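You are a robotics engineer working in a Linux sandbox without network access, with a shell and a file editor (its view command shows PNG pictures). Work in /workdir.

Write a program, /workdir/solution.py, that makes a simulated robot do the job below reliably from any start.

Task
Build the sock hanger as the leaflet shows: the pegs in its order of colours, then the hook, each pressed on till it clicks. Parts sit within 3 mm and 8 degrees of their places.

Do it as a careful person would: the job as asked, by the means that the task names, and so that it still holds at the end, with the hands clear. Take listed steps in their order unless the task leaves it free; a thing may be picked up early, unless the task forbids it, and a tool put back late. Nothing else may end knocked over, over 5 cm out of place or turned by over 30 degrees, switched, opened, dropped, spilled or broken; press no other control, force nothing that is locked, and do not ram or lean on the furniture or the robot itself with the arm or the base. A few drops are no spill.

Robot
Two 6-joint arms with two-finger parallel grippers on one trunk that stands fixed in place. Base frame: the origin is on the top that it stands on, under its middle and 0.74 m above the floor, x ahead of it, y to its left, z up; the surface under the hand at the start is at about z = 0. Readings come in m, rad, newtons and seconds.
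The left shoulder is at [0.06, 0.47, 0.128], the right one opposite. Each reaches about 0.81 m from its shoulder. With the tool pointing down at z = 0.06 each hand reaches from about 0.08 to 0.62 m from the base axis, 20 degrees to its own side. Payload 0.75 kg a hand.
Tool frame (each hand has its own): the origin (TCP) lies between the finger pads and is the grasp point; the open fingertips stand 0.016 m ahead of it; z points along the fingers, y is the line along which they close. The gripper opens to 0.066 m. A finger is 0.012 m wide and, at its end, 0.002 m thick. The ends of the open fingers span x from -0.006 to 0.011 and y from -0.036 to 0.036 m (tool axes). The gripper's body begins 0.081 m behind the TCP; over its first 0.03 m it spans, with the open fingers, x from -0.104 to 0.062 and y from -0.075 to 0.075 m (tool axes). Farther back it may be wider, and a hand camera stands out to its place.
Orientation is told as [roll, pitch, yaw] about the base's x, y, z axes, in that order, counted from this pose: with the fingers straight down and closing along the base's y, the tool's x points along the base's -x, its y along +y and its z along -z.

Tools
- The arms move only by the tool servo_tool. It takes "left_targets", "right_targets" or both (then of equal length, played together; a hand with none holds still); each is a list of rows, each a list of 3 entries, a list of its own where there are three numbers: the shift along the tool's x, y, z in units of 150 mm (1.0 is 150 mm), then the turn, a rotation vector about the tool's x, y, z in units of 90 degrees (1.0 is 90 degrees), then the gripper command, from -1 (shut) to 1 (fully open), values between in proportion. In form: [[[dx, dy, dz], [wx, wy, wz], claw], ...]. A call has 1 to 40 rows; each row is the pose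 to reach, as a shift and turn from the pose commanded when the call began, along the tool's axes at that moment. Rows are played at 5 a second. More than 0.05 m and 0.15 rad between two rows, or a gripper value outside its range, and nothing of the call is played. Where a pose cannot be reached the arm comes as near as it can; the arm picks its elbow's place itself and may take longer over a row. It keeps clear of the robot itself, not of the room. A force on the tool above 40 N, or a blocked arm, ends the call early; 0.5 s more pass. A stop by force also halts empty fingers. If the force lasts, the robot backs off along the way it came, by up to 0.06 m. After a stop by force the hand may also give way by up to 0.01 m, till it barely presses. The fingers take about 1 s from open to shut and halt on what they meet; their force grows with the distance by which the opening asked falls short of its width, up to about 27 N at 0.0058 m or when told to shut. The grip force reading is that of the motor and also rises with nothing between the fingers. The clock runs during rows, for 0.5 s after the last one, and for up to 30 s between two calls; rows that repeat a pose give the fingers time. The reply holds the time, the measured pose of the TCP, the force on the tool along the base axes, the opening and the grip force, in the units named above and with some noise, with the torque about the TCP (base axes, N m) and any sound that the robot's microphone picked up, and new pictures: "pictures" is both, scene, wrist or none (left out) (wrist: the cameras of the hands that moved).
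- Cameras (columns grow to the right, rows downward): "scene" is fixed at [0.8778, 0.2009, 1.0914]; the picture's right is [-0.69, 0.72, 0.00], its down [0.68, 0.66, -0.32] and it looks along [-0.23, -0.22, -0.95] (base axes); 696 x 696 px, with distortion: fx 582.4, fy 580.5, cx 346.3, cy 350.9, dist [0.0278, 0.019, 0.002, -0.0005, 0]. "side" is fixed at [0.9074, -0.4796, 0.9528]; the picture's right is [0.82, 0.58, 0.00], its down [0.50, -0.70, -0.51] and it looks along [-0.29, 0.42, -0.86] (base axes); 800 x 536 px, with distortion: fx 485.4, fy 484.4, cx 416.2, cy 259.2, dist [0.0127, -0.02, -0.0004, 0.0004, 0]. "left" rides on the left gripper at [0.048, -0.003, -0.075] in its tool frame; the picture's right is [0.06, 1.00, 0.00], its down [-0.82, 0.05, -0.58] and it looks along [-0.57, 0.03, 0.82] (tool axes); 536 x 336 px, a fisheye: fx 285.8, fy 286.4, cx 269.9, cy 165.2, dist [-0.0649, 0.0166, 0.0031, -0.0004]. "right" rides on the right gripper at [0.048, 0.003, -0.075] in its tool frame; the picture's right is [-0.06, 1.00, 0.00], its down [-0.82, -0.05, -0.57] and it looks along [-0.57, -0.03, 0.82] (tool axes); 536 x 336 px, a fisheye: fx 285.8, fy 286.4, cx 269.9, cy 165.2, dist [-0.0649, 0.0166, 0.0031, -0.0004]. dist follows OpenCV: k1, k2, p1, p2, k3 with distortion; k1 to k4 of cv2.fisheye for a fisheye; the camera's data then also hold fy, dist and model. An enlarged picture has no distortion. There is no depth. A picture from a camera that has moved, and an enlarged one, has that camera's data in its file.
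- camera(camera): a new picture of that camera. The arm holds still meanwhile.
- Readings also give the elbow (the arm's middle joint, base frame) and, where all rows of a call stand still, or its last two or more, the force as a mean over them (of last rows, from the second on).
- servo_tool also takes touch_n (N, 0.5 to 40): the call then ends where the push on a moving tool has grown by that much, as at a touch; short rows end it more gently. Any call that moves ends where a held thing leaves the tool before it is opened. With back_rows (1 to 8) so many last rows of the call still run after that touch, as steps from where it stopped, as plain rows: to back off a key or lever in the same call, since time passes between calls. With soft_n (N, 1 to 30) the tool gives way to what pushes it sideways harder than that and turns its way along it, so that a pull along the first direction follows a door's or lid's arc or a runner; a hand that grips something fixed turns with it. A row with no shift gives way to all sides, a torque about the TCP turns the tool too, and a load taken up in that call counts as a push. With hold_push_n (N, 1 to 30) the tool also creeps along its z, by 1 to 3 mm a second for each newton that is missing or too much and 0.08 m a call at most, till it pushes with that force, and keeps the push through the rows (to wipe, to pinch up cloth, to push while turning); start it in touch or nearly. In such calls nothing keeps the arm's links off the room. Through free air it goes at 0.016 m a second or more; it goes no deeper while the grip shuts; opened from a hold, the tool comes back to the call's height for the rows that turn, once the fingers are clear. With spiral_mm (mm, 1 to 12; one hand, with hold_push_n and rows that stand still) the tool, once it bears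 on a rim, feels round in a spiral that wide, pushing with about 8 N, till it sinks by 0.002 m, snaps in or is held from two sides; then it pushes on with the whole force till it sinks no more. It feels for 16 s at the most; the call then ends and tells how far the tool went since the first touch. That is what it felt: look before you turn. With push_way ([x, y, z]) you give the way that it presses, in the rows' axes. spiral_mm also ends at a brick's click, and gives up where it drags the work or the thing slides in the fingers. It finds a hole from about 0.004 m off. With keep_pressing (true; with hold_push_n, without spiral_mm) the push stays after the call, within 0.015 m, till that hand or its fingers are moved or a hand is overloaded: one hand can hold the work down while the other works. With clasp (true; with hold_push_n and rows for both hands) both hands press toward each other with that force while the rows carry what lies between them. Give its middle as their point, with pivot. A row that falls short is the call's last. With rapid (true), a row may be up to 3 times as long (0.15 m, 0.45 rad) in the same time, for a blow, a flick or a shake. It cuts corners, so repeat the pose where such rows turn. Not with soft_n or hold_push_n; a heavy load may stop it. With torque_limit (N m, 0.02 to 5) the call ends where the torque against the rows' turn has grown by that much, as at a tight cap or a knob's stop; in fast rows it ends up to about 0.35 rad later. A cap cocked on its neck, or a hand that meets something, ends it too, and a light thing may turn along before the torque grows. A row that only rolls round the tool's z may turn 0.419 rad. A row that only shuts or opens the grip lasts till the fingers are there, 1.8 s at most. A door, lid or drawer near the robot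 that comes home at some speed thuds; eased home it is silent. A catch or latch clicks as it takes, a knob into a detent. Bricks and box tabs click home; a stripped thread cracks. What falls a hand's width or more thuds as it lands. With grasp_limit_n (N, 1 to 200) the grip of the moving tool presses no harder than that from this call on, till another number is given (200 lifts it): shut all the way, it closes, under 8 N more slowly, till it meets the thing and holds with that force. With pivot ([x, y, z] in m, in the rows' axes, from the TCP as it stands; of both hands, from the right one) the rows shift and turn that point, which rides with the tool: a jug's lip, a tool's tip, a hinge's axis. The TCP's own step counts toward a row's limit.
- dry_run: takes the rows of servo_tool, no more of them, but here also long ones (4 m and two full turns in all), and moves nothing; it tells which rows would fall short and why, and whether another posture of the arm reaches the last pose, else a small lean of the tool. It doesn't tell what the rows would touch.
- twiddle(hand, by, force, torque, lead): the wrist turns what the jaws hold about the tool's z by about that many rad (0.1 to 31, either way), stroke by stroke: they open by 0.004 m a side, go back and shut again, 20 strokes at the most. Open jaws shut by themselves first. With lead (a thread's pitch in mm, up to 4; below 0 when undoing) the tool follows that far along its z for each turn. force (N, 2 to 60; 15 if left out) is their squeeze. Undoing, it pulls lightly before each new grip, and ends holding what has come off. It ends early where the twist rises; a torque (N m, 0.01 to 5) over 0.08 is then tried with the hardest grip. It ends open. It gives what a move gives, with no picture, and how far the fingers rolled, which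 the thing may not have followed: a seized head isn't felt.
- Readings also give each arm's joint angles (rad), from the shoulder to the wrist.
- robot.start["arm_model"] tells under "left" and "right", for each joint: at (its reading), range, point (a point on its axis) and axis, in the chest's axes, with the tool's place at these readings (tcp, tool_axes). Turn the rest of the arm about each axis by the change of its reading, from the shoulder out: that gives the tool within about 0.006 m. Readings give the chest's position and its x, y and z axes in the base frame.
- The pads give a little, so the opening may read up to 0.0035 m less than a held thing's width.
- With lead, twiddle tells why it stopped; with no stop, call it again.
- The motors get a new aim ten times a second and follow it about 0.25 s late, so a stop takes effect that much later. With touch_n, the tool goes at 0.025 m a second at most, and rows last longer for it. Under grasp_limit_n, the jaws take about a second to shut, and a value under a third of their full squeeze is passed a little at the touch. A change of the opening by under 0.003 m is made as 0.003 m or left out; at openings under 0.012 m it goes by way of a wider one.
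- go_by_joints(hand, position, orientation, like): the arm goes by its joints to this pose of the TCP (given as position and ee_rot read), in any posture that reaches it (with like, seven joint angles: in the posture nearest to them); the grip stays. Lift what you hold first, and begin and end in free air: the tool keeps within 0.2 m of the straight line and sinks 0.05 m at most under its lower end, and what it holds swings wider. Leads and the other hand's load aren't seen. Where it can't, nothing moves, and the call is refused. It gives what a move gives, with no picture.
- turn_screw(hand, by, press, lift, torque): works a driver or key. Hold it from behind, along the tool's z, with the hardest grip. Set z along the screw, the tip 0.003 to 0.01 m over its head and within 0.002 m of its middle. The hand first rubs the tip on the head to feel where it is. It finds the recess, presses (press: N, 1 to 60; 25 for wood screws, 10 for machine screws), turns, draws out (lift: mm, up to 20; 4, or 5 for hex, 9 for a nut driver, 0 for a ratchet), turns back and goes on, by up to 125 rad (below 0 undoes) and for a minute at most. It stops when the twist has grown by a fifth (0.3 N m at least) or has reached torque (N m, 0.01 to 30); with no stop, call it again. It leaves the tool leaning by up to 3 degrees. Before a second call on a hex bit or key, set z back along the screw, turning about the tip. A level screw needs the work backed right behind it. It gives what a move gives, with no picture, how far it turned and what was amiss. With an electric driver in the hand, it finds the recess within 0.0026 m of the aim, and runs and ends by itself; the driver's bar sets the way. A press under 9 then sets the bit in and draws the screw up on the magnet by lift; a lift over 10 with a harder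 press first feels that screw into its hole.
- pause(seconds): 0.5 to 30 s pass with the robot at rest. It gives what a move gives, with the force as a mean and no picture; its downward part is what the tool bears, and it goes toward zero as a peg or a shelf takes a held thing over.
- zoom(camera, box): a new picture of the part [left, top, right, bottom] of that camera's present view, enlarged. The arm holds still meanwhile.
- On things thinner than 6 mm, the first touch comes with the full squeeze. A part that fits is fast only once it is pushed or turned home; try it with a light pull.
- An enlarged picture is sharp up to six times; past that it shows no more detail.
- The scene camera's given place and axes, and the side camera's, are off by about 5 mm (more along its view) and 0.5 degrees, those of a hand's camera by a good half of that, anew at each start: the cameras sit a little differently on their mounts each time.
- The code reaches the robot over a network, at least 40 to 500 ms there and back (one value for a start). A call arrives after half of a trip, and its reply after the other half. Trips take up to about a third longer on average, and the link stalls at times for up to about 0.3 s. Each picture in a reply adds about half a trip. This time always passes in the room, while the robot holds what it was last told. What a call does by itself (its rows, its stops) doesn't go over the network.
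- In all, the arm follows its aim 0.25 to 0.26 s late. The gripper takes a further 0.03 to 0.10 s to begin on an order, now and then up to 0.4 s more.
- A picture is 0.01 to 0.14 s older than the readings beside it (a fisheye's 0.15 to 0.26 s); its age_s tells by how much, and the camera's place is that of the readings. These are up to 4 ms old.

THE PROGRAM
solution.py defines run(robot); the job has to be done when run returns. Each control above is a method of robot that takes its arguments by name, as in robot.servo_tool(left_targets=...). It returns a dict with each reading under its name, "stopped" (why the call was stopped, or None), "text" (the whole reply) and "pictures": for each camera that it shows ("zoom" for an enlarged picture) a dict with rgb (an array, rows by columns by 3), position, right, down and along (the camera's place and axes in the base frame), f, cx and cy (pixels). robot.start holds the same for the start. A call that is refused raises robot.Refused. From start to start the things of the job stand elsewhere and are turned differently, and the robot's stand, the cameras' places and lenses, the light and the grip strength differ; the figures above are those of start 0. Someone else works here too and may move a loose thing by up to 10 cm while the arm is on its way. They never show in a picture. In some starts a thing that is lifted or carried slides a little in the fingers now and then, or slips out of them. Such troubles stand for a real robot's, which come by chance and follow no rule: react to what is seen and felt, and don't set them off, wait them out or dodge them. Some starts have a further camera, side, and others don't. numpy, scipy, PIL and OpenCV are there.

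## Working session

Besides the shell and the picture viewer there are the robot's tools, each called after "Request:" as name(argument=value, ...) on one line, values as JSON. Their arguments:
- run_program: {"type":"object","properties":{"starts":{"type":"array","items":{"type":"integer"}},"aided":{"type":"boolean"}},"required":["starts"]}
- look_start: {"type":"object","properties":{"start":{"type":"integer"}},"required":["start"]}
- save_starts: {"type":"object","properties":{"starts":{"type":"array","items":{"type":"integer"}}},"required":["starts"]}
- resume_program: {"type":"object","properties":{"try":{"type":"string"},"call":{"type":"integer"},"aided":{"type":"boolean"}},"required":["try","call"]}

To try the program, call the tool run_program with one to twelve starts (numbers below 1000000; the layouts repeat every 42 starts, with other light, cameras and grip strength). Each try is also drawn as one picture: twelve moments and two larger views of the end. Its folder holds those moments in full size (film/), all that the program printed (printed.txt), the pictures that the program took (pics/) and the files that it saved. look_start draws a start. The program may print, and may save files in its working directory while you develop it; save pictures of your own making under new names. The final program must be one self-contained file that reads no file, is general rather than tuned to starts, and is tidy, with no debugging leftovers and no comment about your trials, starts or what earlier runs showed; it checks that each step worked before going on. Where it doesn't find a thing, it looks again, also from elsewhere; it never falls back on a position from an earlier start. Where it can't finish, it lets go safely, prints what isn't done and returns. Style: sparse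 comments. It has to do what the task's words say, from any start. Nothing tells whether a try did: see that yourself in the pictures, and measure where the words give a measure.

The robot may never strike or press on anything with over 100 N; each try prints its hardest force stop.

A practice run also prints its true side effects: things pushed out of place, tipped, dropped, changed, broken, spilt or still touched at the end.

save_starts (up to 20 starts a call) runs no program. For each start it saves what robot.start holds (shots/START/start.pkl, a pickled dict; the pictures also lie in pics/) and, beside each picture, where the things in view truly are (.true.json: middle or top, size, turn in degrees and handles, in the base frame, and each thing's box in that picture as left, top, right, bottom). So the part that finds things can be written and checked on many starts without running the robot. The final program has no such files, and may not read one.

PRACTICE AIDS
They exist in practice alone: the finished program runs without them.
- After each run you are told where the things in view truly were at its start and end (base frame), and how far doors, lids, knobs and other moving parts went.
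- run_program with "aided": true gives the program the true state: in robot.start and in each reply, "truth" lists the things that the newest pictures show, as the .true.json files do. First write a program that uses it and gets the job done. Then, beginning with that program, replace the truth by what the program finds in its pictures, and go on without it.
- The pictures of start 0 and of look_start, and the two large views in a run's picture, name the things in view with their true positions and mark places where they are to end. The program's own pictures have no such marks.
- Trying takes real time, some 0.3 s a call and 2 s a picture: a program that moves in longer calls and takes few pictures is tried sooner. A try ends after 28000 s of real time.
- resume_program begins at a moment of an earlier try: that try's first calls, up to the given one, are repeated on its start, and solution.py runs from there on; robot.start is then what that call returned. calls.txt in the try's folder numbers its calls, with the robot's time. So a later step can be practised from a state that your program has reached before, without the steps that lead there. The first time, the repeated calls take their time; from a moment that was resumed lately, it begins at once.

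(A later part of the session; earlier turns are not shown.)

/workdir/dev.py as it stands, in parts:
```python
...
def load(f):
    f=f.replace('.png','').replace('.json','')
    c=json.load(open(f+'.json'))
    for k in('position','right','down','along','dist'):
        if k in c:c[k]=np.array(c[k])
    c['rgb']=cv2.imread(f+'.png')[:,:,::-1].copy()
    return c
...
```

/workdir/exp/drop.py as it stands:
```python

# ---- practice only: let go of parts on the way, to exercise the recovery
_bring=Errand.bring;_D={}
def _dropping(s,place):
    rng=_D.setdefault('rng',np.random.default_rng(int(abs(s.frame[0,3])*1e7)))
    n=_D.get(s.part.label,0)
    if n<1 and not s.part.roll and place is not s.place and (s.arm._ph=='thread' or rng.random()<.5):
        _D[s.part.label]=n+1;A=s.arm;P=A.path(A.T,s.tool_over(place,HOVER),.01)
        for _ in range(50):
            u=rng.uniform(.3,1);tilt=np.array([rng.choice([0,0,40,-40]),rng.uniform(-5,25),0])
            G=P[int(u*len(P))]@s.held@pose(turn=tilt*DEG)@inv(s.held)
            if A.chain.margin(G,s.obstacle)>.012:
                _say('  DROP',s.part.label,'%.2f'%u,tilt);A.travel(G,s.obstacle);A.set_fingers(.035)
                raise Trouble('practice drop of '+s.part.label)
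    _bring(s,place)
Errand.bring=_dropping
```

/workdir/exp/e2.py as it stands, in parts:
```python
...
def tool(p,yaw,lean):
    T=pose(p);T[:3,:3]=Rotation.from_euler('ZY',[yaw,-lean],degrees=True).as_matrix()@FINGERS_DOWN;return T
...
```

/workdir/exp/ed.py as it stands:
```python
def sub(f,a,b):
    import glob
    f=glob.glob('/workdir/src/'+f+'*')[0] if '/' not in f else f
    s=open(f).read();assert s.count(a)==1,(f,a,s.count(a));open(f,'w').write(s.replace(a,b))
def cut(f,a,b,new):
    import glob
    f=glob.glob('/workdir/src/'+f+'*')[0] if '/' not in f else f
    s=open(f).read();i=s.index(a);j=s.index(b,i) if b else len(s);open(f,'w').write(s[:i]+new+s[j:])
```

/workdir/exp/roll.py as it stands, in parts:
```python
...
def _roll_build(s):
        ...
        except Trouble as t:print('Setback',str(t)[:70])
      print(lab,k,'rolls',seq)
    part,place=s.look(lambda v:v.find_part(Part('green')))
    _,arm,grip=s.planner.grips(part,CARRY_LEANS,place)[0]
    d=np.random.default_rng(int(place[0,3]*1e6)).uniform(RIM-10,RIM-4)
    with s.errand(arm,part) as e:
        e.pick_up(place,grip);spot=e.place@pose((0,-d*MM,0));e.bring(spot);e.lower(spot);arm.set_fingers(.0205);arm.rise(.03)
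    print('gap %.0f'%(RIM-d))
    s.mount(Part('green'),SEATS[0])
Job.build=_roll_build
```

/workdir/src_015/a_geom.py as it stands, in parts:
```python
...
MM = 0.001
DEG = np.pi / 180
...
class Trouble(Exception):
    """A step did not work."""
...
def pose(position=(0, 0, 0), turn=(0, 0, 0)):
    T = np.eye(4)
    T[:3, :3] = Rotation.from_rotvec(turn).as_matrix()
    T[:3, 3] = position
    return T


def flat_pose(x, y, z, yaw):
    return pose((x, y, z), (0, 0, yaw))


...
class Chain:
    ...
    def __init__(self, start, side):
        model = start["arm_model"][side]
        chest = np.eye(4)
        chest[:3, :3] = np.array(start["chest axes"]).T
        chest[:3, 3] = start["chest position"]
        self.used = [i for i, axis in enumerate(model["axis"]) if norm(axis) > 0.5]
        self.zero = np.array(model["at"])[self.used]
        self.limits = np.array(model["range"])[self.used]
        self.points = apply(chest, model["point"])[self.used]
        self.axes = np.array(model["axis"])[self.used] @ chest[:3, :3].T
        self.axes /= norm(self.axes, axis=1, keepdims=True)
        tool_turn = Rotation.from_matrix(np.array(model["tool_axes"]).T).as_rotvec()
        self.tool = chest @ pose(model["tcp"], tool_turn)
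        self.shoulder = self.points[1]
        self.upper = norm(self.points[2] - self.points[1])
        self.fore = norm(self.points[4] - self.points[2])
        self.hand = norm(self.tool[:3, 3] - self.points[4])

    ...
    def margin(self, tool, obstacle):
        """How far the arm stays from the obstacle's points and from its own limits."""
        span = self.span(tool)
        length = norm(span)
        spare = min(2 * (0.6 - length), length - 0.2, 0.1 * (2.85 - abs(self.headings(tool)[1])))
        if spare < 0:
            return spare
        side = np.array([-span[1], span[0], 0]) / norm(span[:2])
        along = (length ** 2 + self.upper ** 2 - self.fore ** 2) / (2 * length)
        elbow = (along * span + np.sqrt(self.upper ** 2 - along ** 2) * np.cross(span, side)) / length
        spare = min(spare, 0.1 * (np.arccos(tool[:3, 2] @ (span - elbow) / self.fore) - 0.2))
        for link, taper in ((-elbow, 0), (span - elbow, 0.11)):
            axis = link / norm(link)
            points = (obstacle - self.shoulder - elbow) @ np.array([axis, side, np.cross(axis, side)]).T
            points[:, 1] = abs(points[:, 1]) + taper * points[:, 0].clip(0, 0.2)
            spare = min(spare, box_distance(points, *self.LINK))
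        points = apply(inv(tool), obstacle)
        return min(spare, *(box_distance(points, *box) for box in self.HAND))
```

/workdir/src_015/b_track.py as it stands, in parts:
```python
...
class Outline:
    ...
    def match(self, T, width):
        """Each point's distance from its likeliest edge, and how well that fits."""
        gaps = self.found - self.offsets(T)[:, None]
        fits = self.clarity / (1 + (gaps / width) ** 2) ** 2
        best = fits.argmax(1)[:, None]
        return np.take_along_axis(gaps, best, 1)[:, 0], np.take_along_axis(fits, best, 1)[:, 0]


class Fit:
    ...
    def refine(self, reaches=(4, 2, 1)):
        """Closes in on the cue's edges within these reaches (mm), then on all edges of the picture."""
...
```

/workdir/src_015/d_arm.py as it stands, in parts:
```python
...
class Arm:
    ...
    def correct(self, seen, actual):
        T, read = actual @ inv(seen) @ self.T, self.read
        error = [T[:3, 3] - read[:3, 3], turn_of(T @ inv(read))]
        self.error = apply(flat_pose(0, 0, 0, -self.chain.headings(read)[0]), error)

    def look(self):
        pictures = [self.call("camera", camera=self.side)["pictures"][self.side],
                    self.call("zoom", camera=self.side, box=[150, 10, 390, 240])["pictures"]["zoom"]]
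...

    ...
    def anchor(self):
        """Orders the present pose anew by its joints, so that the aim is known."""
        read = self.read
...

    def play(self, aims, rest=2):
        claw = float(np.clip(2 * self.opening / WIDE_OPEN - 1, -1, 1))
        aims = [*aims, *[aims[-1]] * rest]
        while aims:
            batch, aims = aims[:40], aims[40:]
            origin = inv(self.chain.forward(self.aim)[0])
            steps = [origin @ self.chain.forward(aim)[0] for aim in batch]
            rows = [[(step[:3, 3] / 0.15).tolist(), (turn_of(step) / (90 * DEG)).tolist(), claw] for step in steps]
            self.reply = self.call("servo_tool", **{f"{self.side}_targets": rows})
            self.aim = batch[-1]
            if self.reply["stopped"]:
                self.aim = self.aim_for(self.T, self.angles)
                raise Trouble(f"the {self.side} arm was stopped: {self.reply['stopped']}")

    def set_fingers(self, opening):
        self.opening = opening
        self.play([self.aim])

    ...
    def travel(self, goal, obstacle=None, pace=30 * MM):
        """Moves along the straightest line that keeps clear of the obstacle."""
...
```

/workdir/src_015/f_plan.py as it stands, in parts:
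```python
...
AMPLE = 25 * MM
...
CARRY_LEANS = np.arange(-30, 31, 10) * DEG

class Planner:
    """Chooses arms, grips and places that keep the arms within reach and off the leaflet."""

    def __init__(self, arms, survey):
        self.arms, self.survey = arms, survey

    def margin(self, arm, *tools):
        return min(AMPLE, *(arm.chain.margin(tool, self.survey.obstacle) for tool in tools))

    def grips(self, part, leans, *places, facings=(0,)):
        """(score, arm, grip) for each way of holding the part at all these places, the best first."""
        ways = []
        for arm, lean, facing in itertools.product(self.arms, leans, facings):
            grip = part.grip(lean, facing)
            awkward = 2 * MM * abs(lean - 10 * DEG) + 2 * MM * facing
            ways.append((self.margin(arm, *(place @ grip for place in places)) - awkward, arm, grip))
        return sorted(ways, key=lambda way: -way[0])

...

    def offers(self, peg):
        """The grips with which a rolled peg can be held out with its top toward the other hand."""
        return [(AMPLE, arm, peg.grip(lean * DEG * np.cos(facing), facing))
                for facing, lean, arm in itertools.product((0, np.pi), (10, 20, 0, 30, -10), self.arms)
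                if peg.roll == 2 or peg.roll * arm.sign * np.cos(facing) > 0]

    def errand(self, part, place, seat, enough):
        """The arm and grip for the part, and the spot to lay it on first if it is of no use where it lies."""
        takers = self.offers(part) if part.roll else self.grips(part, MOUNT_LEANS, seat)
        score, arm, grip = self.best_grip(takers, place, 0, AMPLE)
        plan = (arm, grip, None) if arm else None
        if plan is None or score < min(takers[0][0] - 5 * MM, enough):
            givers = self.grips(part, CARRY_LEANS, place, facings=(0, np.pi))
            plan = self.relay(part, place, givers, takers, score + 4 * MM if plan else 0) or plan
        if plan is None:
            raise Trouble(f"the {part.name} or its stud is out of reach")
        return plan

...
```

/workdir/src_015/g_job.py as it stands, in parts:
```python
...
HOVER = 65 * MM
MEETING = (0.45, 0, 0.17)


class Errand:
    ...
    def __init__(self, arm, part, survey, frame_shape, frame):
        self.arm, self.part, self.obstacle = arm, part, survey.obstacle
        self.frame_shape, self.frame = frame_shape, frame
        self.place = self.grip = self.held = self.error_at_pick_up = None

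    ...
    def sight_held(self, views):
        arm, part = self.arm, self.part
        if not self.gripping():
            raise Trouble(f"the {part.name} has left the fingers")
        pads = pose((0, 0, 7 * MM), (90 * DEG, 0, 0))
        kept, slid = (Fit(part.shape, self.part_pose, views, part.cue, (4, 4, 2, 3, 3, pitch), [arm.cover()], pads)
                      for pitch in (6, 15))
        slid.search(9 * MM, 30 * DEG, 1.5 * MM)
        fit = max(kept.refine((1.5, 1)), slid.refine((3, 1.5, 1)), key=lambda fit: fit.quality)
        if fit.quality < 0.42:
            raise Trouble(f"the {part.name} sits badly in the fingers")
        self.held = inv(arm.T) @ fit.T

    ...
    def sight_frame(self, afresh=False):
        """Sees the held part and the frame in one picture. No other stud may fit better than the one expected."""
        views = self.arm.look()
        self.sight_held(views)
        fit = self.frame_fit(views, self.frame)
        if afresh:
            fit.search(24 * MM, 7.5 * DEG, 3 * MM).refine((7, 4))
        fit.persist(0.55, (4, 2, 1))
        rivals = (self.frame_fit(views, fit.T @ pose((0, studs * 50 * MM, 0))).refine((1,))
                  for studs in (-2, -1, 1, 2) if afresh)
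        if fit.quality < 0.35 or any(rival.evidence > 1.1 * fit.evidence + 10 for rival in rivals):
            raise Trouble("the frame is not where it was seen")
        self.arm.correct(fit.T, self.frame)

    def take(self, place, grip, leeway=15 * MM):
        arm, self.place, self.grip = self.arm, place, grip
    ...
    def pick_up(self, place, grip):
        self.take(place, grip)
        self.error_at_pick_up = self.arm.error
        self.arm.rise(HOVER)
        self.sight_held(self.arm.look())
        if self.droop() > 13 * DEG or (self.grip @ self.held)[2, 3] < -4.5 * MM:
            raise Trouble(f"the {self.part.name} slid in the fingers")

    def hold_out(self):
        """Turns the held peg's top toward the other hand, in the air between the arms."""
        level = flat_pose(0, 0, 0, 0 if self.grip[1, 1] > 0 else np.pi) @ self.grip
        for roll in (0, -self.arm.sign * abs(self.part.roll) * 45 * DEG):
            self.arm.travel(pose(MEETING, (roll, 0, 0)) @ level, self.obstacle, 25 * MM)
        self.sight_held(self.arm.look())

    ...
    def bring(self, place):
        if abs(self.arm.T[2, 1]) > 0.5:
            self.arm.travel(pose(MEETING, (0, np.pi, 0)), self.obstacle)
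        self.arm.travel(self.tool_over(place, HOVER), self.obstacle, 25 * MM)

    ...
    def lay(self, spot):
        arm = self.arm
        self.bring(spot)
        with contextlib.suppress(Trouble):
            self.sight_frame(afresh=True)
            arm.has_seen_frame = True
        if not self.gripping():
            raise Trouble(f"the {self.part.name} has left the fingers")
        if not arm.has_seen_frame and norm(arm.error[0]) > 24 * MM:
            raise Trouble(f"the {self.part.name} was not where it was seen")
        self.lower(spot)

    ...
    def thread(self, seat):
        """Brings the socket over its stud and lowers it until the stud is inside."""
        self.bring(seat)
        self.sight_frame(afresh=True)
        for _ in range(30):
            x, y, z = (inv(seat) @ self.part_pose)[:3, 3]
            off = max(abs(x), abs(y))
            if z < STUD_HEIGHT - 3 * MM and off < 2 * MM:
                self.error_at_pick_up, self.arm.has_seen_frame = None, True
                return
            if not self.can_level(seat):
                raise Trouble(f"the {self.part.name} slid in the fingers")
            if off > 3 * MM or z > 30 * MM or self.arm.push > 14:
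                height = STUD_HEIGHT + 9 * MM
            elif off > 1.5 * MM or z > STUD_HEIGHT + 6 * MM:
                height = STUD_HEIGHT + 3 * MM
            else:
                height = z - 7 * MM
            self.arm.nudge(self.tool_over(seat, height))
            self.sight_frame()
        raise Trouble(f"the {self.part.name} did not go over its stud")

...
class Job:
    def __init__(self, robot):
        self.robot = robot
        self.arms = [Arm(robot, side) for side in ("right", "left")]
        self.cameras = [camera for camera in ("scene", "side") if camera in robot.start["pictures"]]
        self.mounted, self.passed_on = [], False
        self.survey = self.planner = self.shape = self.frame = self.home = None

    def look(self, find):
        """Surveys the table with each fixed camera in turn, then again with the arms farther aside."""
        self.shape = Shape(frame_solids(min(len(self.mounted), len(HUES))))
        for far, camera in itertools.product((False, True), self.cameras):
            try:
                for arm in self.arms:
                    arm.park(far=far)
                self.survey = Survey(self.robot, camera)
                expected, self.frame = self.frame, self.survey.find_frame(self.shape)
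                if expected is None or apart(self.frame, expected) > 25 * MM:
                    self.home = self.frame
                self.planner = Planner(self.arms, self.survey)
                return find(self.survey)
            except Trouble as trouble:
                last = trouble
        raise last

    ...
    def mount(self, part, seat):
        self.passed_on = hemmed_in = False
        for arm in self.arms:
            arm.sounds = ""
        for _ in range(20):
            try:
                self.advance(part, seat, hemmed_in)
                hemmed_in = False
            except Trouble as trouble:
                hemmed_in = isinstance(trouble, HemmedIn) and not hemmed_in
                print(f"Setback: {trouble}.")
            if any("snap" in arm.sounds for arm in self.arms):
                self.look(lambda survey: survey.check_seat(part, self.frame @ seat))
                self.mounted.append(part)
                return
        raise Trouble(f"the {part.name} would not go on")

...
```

View /workdir/v/p.png

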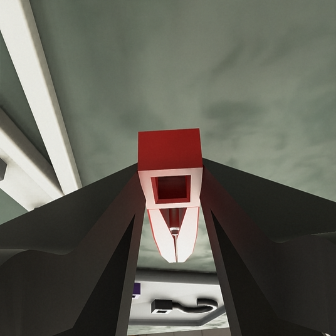

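```bash
cd /workdir; cat > /tmp/e.py <<'E'
from ed import sub,cut
sub('a','''        spare = min(spare, 0.1 * (np.arccos(tool[:3, 2] @ (span - elbow) / self.fore) - 0.2))
''','''        bend = np.arccos(tool[:3, 2] @ (span - elbow) / self.fore)
        spare = min(spare, 0.1 * (bend - 0.2), 0.2 * (2.12 - bend))
''')
sub('d','        aims = [*aims, *[aims[-1]] * rest]\n','        aims = list(np.clip([*aims, *[aims[-1]] * rest], *self.chain.limits.T))\n')
sub('a','np.array(model["range"])[self.used]','np.array(model["range"])[self.used] + (0.03, -0.03)')
sub('d','''was stopped: {self.reply['stopped']}")
''','''was stopped: {self.reply['stopped']}")
            if abs(self.aim - self.angles).max() > 0.3:
                self.anchor()
                raise Trouble(f"the {self.side} arm fell short")
''')
sub('g','''        fit = max(kept.refine((1.5, 1)), slid.refine((3, 1.5, 1)), key=lambda fit: fit.quality)
''','''        fit = slid if slid.refine((3, 1.5, 1)).quality > kept.refine((1.5, 1)).quality + 0.12 else kept
''')
sub('g','MEETING = (0.45, 0, 0.17)\n','')
cut('g','    def hold_out','        self.sight_held(self.arm.look())','''    def straighten(self):
        self.arm.travel(pose((0.43, 0.17 * self.arm.sign, 0.14), (0, np.pi, 0)), self.obstacle, 25 * MM)

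    def hold_out(self):
        self.straighten()
        self.arm.travel(held_out(self.arm, self.part, self.grip), self.obstacle)
''')
sub('g','self.arm.travel(pose(MEETING, (0, np.pi, 0)), self.obstacle)','self.straighten()')
sub('f','''class Planner:''','''def held_out(arm, peg, grip):
    """The tool's pose that turns a rolled peg's top toward the other hand, in the air between the arms."""
    meeting = pose((0.44, 0, 0.16), (-arm.sign * abs(peg.roll) * 45 * DEG, 0, 0))
    return meeting @ flat_pose(0, 0, 0, 0 if grip[1, 1] > 0 else np.pi) @ grip


class Planner:''')
cut('f','    def offers','    def errand','''    def offers(self, peg):
        """(score, arm, grip) for each way of holding a rolled peg out to the other hand, the best first."""
        ways = [(score - AMPLE + self.margin(arm, held_out(arm, peg, grip)), arm, grip)
                for score, arm, grip in self.grips(peg, CARRY_LEANS, facings=(0, np.pi))
                if grip[0, 2] > -0.2 and (peg.roll == 2 or peg.roll * arm.sign * grip[1, 1] > 0)]
        return sorted(ways, key=lambda way: -way[0])

''')
sub('f','min(AMPLE, *(arm.chain.margin(tool, self.survey.obstacle) for tool in tools))','min([AMPLE, *(arm.chain.margin(tool, self.survey.obstacle) for tool in tools)])')
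sub('f','''    def __init__(self, arms, survey):
        self.arms, self.survey = arms, survey
''','''    def __init__(self, arms, survey, setbacks):
        self.arms, self.survey = arms, survey
        self.favoured_lean = (10, 0, 20)[setbacks % 3] * DEG
''')
sub('f','abs(lean - 10 * DEG)','abs(lean - self.favoured_lean)')
sub('g','Planner(self.arms, self.survey)','Planner(self.arms, self.survey, len(self.setbacks))')
sub('g','self.mounted, self.passed_on = [], False','self.mounted, self.setbacks, self.passed_on = [], [], False')
sub('g','        self.passed_on = hemmed_in = False\n','        self.setbacks, self.passed_on, hemmed_in = [], False, False\n')
sub('g','''                print(f"Setback: {trouble}.")
''','''                print(f"Setback: {trouble}.")
                self.setbacks.append(str(trouble))
                if self.setbacks.count(str(trouble)) > 4:
                    raise
''')
sub('g','''            self.sight_frame(afresh=True)
            arm.has_seen_frame = True
''','''            self.sight_frame(afresh=True)
''')
sub('g','''        self.arm.correct(fit.T, self.frame)
''','''        self.arm.correct(fit.T, self.frame)
        self.arm.has_seen_frame = True
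''')
sub('g','self.error_at_pick_up, self.arm.has_seen_frame = None, True','self.error_at_pick_up = None')
sub('/workdir/exp/roll.py',"SEATS[0])","SEATS[3])")
E
./py /tmp/e.py && ./mk; grep -h "frame \[" runs/01[345]*/log.txt | grep "/.*/.*/.*/" | sed 's/.*corr//; s/held \[[^]]*\]//; s/ t[0-9]* F.*//' > /tmp/fr.txt; ./py - <<'E'
import re,numpy as np
for l in open('/tmp/fr.txt'):
    c=np.array([float(x) for x in re.findall(r'-?\d+\.\d',l)]);w=l.split(']')[1].split();q=max(int(re.match(r'\d+',x)[0]) for x in w[3:-4])
    if q<50 or abs(c[2])>8 or np.hypot(*c[:2])>22:print(c,q,w[-4:])
E
```

```text
[ 4.6  7.  -0.8] 42 ['24/-68', '30/-19', '21/-47', '13/-57']
[-0.1 -1.3 -5.4] 43 ['16/-18', '24/-15', '28/-37', '29/-29']
[5.  4.2 0.8] 46 ['29/0', '42/21', '33/-5', '32/-15']
[5.7 5.1 2.6] 47 ['19/-8', '30/-1', '30/-23', '31/-18']
[3.4 0.5 0.2] 37 ['31/-3', '24/-49', '36/16', '32/-14']
[3.5 2.1 2.7] 38 ['28/-12', '28/-30', '37/19', '33/-5']
[-0.3  6.  10.6] 39 ['19/-27', '27/-29', '37/21', '33/-6']
[ 4.5 -0.1  0.5] 37 ['36/10', '30/-23', '27/-51', '28/-54']
[0.7 2.2 2.5] 35 ['2/0', '3/-1', '27/0', '31/1']
[ 5.7 -2.2  1.3] 39 ['9/0', '28/1', '31/-2', '30/-4']
[ 2.6 -6.3 -5.3] 44 ['14/0', '43/6', '35/3', '34/3']
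[ 2.5 -3.3 -3.4] 43 ['10/0', '22/0', '33/2', '26/-4']
[5.3 0.4 1.6] 38 ['4/-2', '16/-5', '30/-4', '24/-16']
[ 1.6 -1.7  1.7] 49 ['16/-89', '22/-63', '27/-26', '37/9']
[-2.8  2.3 -1.4] 41 ['25/-26', '19/-51', '13/-111', '11/-102']
[ 1.4  2.3 -1.5] 42 ['12/-87', '16/-104', '28/-24', '30/-15']
```

```bash
cd /workdir; ./py - <<'E'
import re,glob
Q={'thread':[],'lay':[]};ph=''
for f in glob.glob('runs/01[45]*/log.txt'):
  for l in open(f):
    if re.match('  (thread|lay)',l):ph=l.split()[0]
    if l.startswith('   frame'):
        w=l.split(']')[3].split()[:-1];w=[x for x in w if re.match(r'\d+(x\d+)?$',x)];Q[ph].append(int(re.match(r'\d+',w[-1])[0]))
for f in glob.glob('runs/013*/log.txt'):
  for l in open(f):
    if re.match('  (thread|lay)',l):ph=l.split()[0]
    if l.startswith('   frame'):Q[ph].append(max(int(x) for x in re.findall(r'(\d+)/',l)))
for k,v in Q.items():print(k,len(v),sorted(v)[:14])
from ed import sub
sub('g','if fit.quality < 0.35 or','if fit.quality < 0.42 or')
E
./mk; cat exp/drop.py >> solution.py
```

```text
thread 563 [59, 59, 59, 60, 61, 61, 61, 61, 61, 61, 62, 62, 62, 62]
lay 147 [35, 37, 37, 38, 38, 39, 39, 41, 42, 42, 43, 43, 44, 46]
```

Request:
run_program(starts=[2,10,13,34,48,60])

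```text
start 2: the program ran to its end; ended at 944 s after 695 calls; force stops 0; side effects: none; picture: runs/016_start2/film.png
truly, at the start (base frame, m): sock hanger frame middle [0.486, 0.01, 0.009], turned 90.0 degrees; red sock peg middle [0.426, -0.323, 0.011], turned 122.0 degrees; orange sock peg middle [0.57, 0.383, 0.011], turned 115.0 degrees; yellow sock peg middle [0.518, -0.264, 0.011], turned 122.0 degrees; green sock peg middle [0.577, -0.357, 0.011], turned 122.0 degrees; teal sock peg middle [0.542, 0.442, 0.011], turned 115.0 degrees; blue sock peg middle [0.485, -0.416, 0.011], turned 122.0 degrees; purple sock peg middle [0.597, 0.324, 0.011], turned 115.0 degrees; hanger hook middle [0.466, 0.334, 0.01], turned 115.0 degrees; hanger leaflet middle [0.193, 0.045, 0.133], turned 86.0 degrees; hanger peg tray middle [0.504, -0.338, 0.007], turned 122.0 degrees; hanger hook tray middle [0.518, 0.359, 0.007], turned 115.0 degrees
truly, at the end (base frame, m): sock hanger frame middle [0.482, -0.001, 0.009], turned 89.0 degrees; red sock peg middle [0.54, -0.152, 0.011], turned 89.0 degrees; orange sock peg middle [0.54, -0.102, 0.012], turned 89.0 degrees; yellow sock peg middle [0.541, -0.052, 0.011], turned 89.0 degrees; green sock peg middle [0.593, -0.197, 0.014], turned 127.0 degrees; teal sock peg middle [0.542, 0.442, 0.011], turned 115.0 degrees; blue sock peg middle [0.484, -0.415, 0.011], turned 122.0 degrees; purple sock peg middle [0.597, 0.324, 0.011], turned 115.0 degrees; hanger hook middle [0.466, 0.334, 0.01], turned 115.0 degrees; hanger hook tray middle [0.518, 0.359, 0.007], turned 115.0 degrees; hanger peg tray middle [0.504, -0.338, 0.007], turned 122.0 degrees
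Setback: practice drop of red.
Setback: the red peg is not where it was seen.
Setback: practice drop of orange.
Setback: practice drop of yellow.
Setback: practice drop of green.
Setback: the frame is not where it was seen.
Setback: the frame is not where it was seen.
Setback: the frame is not where it was seen.
Setback: the frame is not where it was seen.
Setback: the frame is not where it was seen.
Not done: the frame is not where it was seen. Still to go on: green, teal, blue, purple, hook.
real 1227 s

start 10: the program ran to its end; ended at 389 s after 324 calls; force stops 0; side effects: none; picture: runs/016_start10/film.png
truly, at the start (base frame, m): sock hanger frame middle [0.463, -0.013, 0.009], turned 89.0 degrees; red sock peg middle [0.461, -0.265, 0.011], turned 83.0 degrees; orange sock peg middle [0.56, 0.333, 0.011], turned 79.0 degrees; yellow sock peg middle [0.571, -0.278, 0.011], turned 83.0 degrees; green sock peg middle [0.558, -0.387, 0.011], turned 83.0 degrees; teal sock peg middle [0.572, 0.397, 0.011], turned 79.0 degrees; blue sock peg middle [0.449, -0.374, 0.011], turned 83.0 degrees; purple sock peg middle [0.548, 0.269, 0.011], turned 79.0 degrees; hanger hook middle [0.447, 0.354, 0.01], turned 79.0 degrees; hanger leaflet middle [0.209, 0.021, 0.133], turned 78.0 degrees; hanger peg tray middle [0.513, -0.326, 0.007], turned 83.0 degrees; hanger hook tray middle [0.504, 0.343, 0.007], turned 79.0 degrees
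truly, at the end (base frame, m): sock hanger frame middle [0.463, -0.013, 0.009], turned 89.0 degrees; red sock peg middle [0.521, -0.164, 0.012], turned 89.0 degrees; orange sock peg middle [0.489, 0.214, 0.016], turned 141.0 degrees; yellow sock peg middle [0.571, -0.277, 0.011], turned 83.0 degrees; green sock peg middle [0.558, -0.387, 0.011], turned 83.0 degrees; teal sock peg middle [0.572, 0.397, 0.011], turned 79.0 degrees; blue sock peg middle [0.449, -0.374, 0.011], turned 83.0 degrees; purple sock peg middle [0.548, 0.269, 0.011], turned 79.0 degrees; hanger hook middle [0.447, 0.354, 0.01], turned 79.0 degrees
Setback: practice drop of red.
Setback: practice drop of orange.
Setback: the side camera does not show the orange peg.
Setback: the side camera does not show the orange peg.
Setback: the side camera does not show the orange peg.
Setback: the side camera does not show the orange peg.
Setback: the side camera does not show the orange peg.
Not done: the side camera does not show the orange peg. Still to go on: orange, yellow, green, teal, blue, purple, hook.
real 614 s

start 13: the program ran to its end; ended at 1215 s after 996 calls; force stops 0; side effects: none; picture: runs/016_start13/film.png
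truly, at the start (base frame, m): sock hanger frame middle [0.452, 0.006, 0.009], turned 103.0 degrees; red sock peg middle [0.452, -0.255, 0.011], turned 73.0 degrees; orange sock peg middle [0.57, 0.359, 0.011], turned 96.0 degrees; yellow sock peg middle [0.557, -0.287, 0.011], turned 73.0 degrees; green sock peg middle [0.526, -0.392, 0.011], turned 73.0 degrees; teal sock peg middle [0.563, 0.424, 0.011], turned 96.0 degrees; blue sock peg middle [0.42, -0.361, 0.011], turned 73.0 degrees; purple sock peg middle [0.576, 0.295, 0.011], turned 96.0 degrees; hanger hook middle [0.456, 0.348, 0.01], turned 96.0 degrees; hanger leaflet middle [0.187, 0.017, 0.133], turned 99.0 degrees; hanger hook tray middle [0.513, 0.354, 0.007], turned 96.0 degrees; hanger peg tray middle [0.492, -0.325, 0.007], turned 73.0 degrees
truly, at the end (base frame, m): sock hanger frame middle [0.434, -0.024, 0.009], turned 103.0 degrees; red sock peg middle [0.526, -0.156, 0.011], turned 103.0 degrees; orange sock peg middle [0.515, -0.108, 0.012], turned 103.0 degrees; yellow sock peg middle [0.504, -0.059, 0.012], turned 103.0 degrees; green sock peg middle [0.493, -0.01, 0.012], turned 103.0 degrees; teal sock peg middle [0.481, 0.039, 0.012], turned 103.0 degrees; blue sock peg middle [0.47, 0.087, 0.012], turned 103.0 degrees; purple sock peg middle [0.459, 0.136, 0.012], turned 103.0 degrees; hanger hook middle [0.372, -0.037, 0.011], turned 103.0 degrees; hanger hook tray middle [0.514, 0.354, 0.007], turned 96.0 degrees; hanger peg tray middle [0.492, -0.325, 0.007], turned 73.0 degrees
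Setback: the red peg is not where it was seen.
Setback: practice drop of red.
Setback: practice drop of orange.
Setback: practice drop of yellow.
Setback: practice drop of green.
Setback: the teal peg slid in the fingers.
Setback: practice drop of teal.
Setback: the fingers did not get round the teal peg.
Setback: the left arm was stopped: stopped in row 6 (left hand): the held thing left the tool; the commanded pose is now the measured one.
Setback: the blue peg slid in the fingers.
Setback: practice drop of blue.
Setback: practice drop of purple.
Setback: practice drop of hook.
The sock hanger is built.
real 1647 s

start 34: the program ran to its end; ended at 1482 s after 1240 calls; force stops 0; side effects: none; picture: runs/016_start34/film.png
truly, at the start (base frame, m): sock hanger frame middle [0.435, 0.01, 0.009], turned 81.0 degrees; red sock peg middle [0.41, -0.315, 0.011], turned 111.0 degrees; orange sock peg middle [0.511, 0.322, 0.011], turned 90.0 degrees; yellow sock peg middle [0.513, -0.276, 0.011], turned 111.0 degrees; green sock peg middle [0.552, -0.379, 0.011], turned 111.0 degrees; teal sock peg middle [0.512, 0.387, 0.011], turned 90.0 degrees; blue sock peg middle [0.45, -0.418, 0.011], turned 111.0 degrees; purple sock peg middle [0.511, 0.257, 0.011], turned 90.0 degrees; hanger hook middle [0.397, 0.323, 0.01], turned 90.0 degrees; hanger leaflet middle [0.181, -0.019, 0.133], turned 85.0 degrees; hanger hook tray middle [0.455, 0.323, 0.007], turned 90.0 degrees; hanger peg tray middle [0.484, -0.346, 0.007], turned 111.0 degrees
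truly, at the end (base frame, m): sock hanger frame middle [0.408, 0.004, 0.009], turned 83.0 degrees; red sock peg middle [0.449, -0.153, 0.011], turned 83.0 degrees; orange sock peg middle [0.455, -0.103, 0.011], turned 84.0 degrees; yellow sock peg middle [0.461, -0.054, 0.012], turned 83.0 degrees; green sock peg middle [0.467, -0.004, 0.012], turned 83.0 degrees; teal sock peg middle [0.474, 0.046, 0.011], turned 83.0 degrees; blue sock peg middle [0.48, 0.096, 0.012], turned 83.0 degrees; purple sock peg middle [0.486, 0.145, 0.012], turned 83.0 degrees; hanger hook middle [0.345, 0.011, 0.011], turned 84.0 degrees; hanger peg tray middle [0.484, -0.346, 0.007], turned 111.0 degrees; hanger hook tray middle [0.455, 0.323, 0.007], turned 90.0 degrees
Setback: practice drop of red.
Setback: practice drop of orange.
Setback: practice drop of yellow.
Setback: practice drop of green.
Setback: the fingers did not get round the green peg.
Setback: the fingers did not get round the green peg.
Setback: practice drop of teal.
Setback: practice drop of blue.
Setback: the fingers did not get round the blue peg.
Setback: the left arm fell short.
Setback: the fingers did not get round the blue peg.
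Setback: practice drop of purple.
Setback: practice drop of hook.
The sock hanger is built.
real 1946 s

start 48: the program ran to its end; ended at 1216 s after 999 calls; force stops 0; side effects: none; picture: runs/016_start48/film.png
truly, at the start (base frame, m): sock hanger frame middle [0.454, 0.019, 0.009], turned 78.0 degrees; red sock peg middle [0.446, -0.277, 0.011], turned 102.0 degrees; orange sock peg middle [0.581, 0.323, 0.011], turned 89.0 degrees; yellow sock peg middle [0.554, -0.254, 0.011], turned 102.0 degrees; green sock peg middle [0.577, -0.362, 0.011], turned 102.0 degrees; teal sock peg middle [0.582, 0.388, 0.011], turned 89.0 degrees; blue sock peg middle [0.469, -0.384, 0.011], turned 102.0 degrees; purple sock peg middle [0.58, 0.258, 0.011], turned 89.0 degrees; hanger hook middle [0.467, 0.325, 0.01], turned 89.0 degrees; hanger leaflet middle [0.221, 0.007, 0.133], turned 78.0 degrees; hanger peg tray middle [0.515, -0.318, 0.007], turned 102.0 degrees; hanger hook tray middle [0.525, 0.324, 0.007], turned 89.0 degrees
truly, at the end (base frame, m): sock hanger frame middle [0.473, 0.03, 0.009], turned 78.0 degrees; red sock peg middle [0.5, -0.129, 0.011], turned 77.0 degrees; orange sock peg middle [0.511, -0.081, 0.011], turned 77.0 degrees; yellow sock peg middle [0.521, -0.032, 0.011], turned 78.0 degrees; green sock peg middle [0.532, 0.017, 0.012], turned 78.0 degrees; teal sock peg middle [0.543, 0.066, 0.012], turned 78.0 degrees; blue sock peg middle [0.553, 0.115, 0.012], turned 78.0 degrees; purple sock peg middle [0.565, 0.164, 0.015], turned 78.0 degrees; hanger hook middle [0.467, 0.325, 0.01], turned 89.0 degrees; hanger hook tray middle [0.525, 0.324, 0.007], turned 89.0 degrees; hanger leaflet middle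 [0.221, 0.007, 0.133], turned 78.0 degrees
Setback: practice drop of red.
Setback: the fingers did not get round the red peg.
Setback: practice drop of orange.
Setback: practice drop of yellow.
Setback: practice drop of green.
Setback: practice drop of teal.
Setback: the fingers did not get round the teal peg.
Setback: practice drop of blue.
Setback: practice drop of purple.
Setback: the left arm refused: row 1 steps farther than a row can; nothing moved.
Setback: the left arm refused: row 1 steps farther than a row can; nothing moved.
Setback: the left arm refused: row 1 steps farther than a row can; nothing moved.
Setback: the left arm refused: row 1 steps farther than a row can; nothing moved.
Setback: the left arm refused: row 1 steps farther than a row can; nothing moved.
Not done: the left arm refused: row 1 steps farther than a row can; nothing moved. Still to go on: purple, hook.
real 1586 s

start 60: the program ran to its end; ended at 1472 s after 969 calls; force stops 0; side effects: none; picture: runs/016_start60/film.png
truly, at the start (base frame, m): sock hanger frame middle [0.486, -0.02, 0.009], turned 90.0 degrees; red sock peg middle [0.455, -0.286, 0.011], turned 80.0 degrees; orange sock peg middle [0.575, 0.344, 0.011], turned 62.0 degrees; yellow sock peg middle [0.564, -0.304, 0.011], turned 80.0 degrees; green sock peg middle [0.546, -0.413, 0.011], turned 80.0 degrees; teal sock peg middle [0.606, 0.401, 0.011], turned 62.0 degrees; blue sock peg middle [0.437, -0.394, 0.011], turned 80.0 degrees; purple sock peg middle [0.544, 0.287, 0.011], turned 62.0 degrees; hanger hook middle [0.474, 0.398, 0.01], turned 62.0 degrees; hanger leaflet middle [0.24, 0.041, 0.133], turned 90.0 degrees; hanger peg tray middle [0.504, -0.35, 0.007], turned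 80.0 degrees; hanger hook tray middle [0.525, 0.371, 0.007], turned 62.0 degrees
truly, at the end (base frame, m): sock hanger frame middle [0.468, 0.011, 0.009], turned 90.0 degrees; red sock peg middle [0.528, -0.138, 0.012], turned 91.0 degrees; orange sock peg middle [0.528, -0.088, 0.011], turned 90.0 degrees; yellow sock peg middle [0.528, -0.038, 0.012], turned 91.0 degrees; green sock peg middle [0.528, 0.011, 0.012], turned 90.0 degrees; teal sock peg middle [0.528, 0.061, 0.011], turned 89.0 degrees; blue sock peg middle [0.528, 0.111, 0.011], turned 90.0 degrees; purple sock peg middle [0.544, 0.287, 0.011], turned 62.0 degrees; hanger hook middle [0.474, 0.398, 0.01], turned 62.0 degrees
Setback: practice drop of red.
Setback: practice drop of orange.
Setback: practice drop of yellow.
Setback: practice drop of green.
Setback: practice drop of teal.
Setback: the left arm was stopped: stopped in row 7 (left hand): the held thing left the tool; the commanded pose is now the measured one.
Setback: practice drop of blue.
Setback: the side camera does not show the frame.
Setback: the side camera does not show the frame.
Setback: the side camera does not show the frame.
Setback: the side camera does not show the frame.
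Setback: the side camera does not show the frame.
Not done: the side camera does not show the frame. Still to go on: purple, hook.
real 1782 s
```

```bash
cd /workdir; cp -r src src_016
grep -m1 -B7 -A0 "TROUBLE in call" runs/016_start48/log.txt | sed 's/corr.*\] [0-9]* [0-9]* //' | cut -c1-130; ./py - <<'E'
import pickle,numpy as np
np.set_printoptions(precision=2,suppress=True)
P=pickle.load(open('runs/016_start48/plays.pkl','rb'))
for p in P[-8:-3]:print(int(p['t']),p['by'],p['q'],p['aim']-p['q'])
E
echo; grep -B2 -A3 -m1 "show the frame" runs/016_start60/log.txt | cut -c1-130; grep "^survey" runs/016_start60/log.txt | tail -2;echo; grep -B5 -m2 "TROUBLE in sight_frame" runs/016_start2/log.txt | tail -4 | cut -c1-150;echo; grep -m1 "show the orange" runs/016_start10/log.txt | cut -c1-150; echo;  grep -B6 "fell short" runs/016_start34/log.txt | cut -c1-150
```

```text
   loose [ -0.1   0.1  21.3] moved [  0.0   0.0   0.0   0.0  -0.0   0.0] 81 t1176 F[  1.9  -0.6   1.3] w31.7 
   loose [ -4.8   2.9  10.8] moved [  0.0   0.0   0.0   0.0  -0.0   0.0] 82 t1178 F[ -3.6   2.7   2.7] w31.7 
   loose [  2.8   0.2  -1.0] moved [  0.0   0.0   0.0   0.0  -0.0   0.0] 63x3 t1180 F[ -0.4   0.5  -1.0] w31.7 
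   loose [ -2.9   0.9  13.8] moved [  0.0   0.0   0.0   0.0  -0.0   0.0] 73 t1181 F[ -5.7   4.1   2.7] w31.7 
   loose [  1.4  -0.2   6.7] moved [  0.0   0.0   0.0   0.0  -0.0   0.0] 81 t1183 F[  0.0  -0.5   1.1] w31.7 
   loose [  1.0  -0.1   7.7] moved [  0.0   0.0   0.0   0.0  -0.0   0.0] 78 t1185 F[ -0.4   0.4   2.2] w31.7 
TROUBLE in sight_loose the purple peg is not where it was seen q 28x25
TROUBLE in call the left arm refused: row 1 steps farther than a row can; nothing moved q 
1193 travel [0.52 1.03 0.35 0.11 1.93 0.33] [-0.    0.11 -0.28  0.01  0.14  0.02]
1195 travel [-0.87 -0.2   1.89 -0.01  1.48 -0.89] [-0.01 -0.01 -0.02  0.    0.   -0.  ]
1198 travel [-0.4  -0.07  1.87 -0.    1.36 -0.42] [ 0.   -0.   -0.02 -0.   -0.01  0.01]
1202 travel [-0.87 -0.2   1.89 -0.01  1.48 -0.89] [-0.   -0.02 -0.02  0.   -0.   -0.  ]
1205 travel [-0.4  -0.07  1.87 -0.    1.36 -0.42] [ 0.01 -0.   -0.02 -0.   -0.    0.01]

survey scene pic 455 leaflet (236 50 -0) frame (497 20 -0) 94 92 79
TROUBLE in find_part the scene camera does not show the purple peg q 
TROUBLE in confirm the side camera does not show the frame q 88 83 15x7 11x7
survey scene pic 462 leaflet (236 50 -0) frame (497 20 -0) 94 92 79
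TROUBLE in find_part the scene camera does not show the purple peg q 
TROUBLE in confirm the side camera does not show the frame q 90 83 15x7 9x7
survey scene pic 511 leaflet (236 50 -0) frame (497 20 -0) 94 92 79
survey scene pic 518 leaflet (236 50 -0) frame (497 20 -0) 94 93 79

   loose [  0.1   0.5   5.1] moved [  0.0   0.0   0.0  -0.0  -0.0   0.0] 84 t740 F[ -4.9  -2.2  -0.4] w31.7 
   loose [  0.7   0.5  -0.8] moved [  0.0   0.0   0.0  -0.0  -0.0   0.0] 87 t742 F[ -5.1  -2.6   0.4] w31.7 
  thread 78 78
TROUBLE in sight_frame the frame is not where it was seen q 80 80 25 26x25

TROUBLE in find_part the scene camera does not show the orange peg q 33x7 22x7 41x7 28x7 34x7 30x7

PLAN blue peg left lean 20 mount m25
  take 
   loose [-47.1  10.5  39.0] moved [  0.0   0.0   0.0  -0.0  -0.0   0.0] 55x25 t1009 F[ -4.8   5.2  -0.8] w65.9 
   loose [ -1.6   4.5  22.6] moved [  0.0   0.0   0.0  -0.0  -0.0   0.0] 50x25 t1014 F[  3.5  -3.9  -0.5] w32.1 
   loose [-12.2   0.5  23.5] moved [  0.0   0.0   0.0  -0.0  -0.0   0.0] 60x25 t1017 F[ -2.3   1.4  -0.1] w32.1 
TROUBLE in sight_loose the blue peg is not where it was seen q 30x25
TROUBLE in play the left arm fell short q 
```

```bash
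cd /workdir && ls && wc -l src/*.py
```

```text
__pycache__
dev.py
devlib.py
exp
mk
mont.py
pics
py
runs
shots
solution.py
src
src_010
src_011
src_012
src_015
src_016
start0
v
  153 src/a_geom.py
  240 src/b_track.py
  126 src/c_shapes.py
  182 src/d_arm.py
  154 src/e_survey.py
  129 src/f_plan.py
  338 src/g_job.py
 1322 total
```

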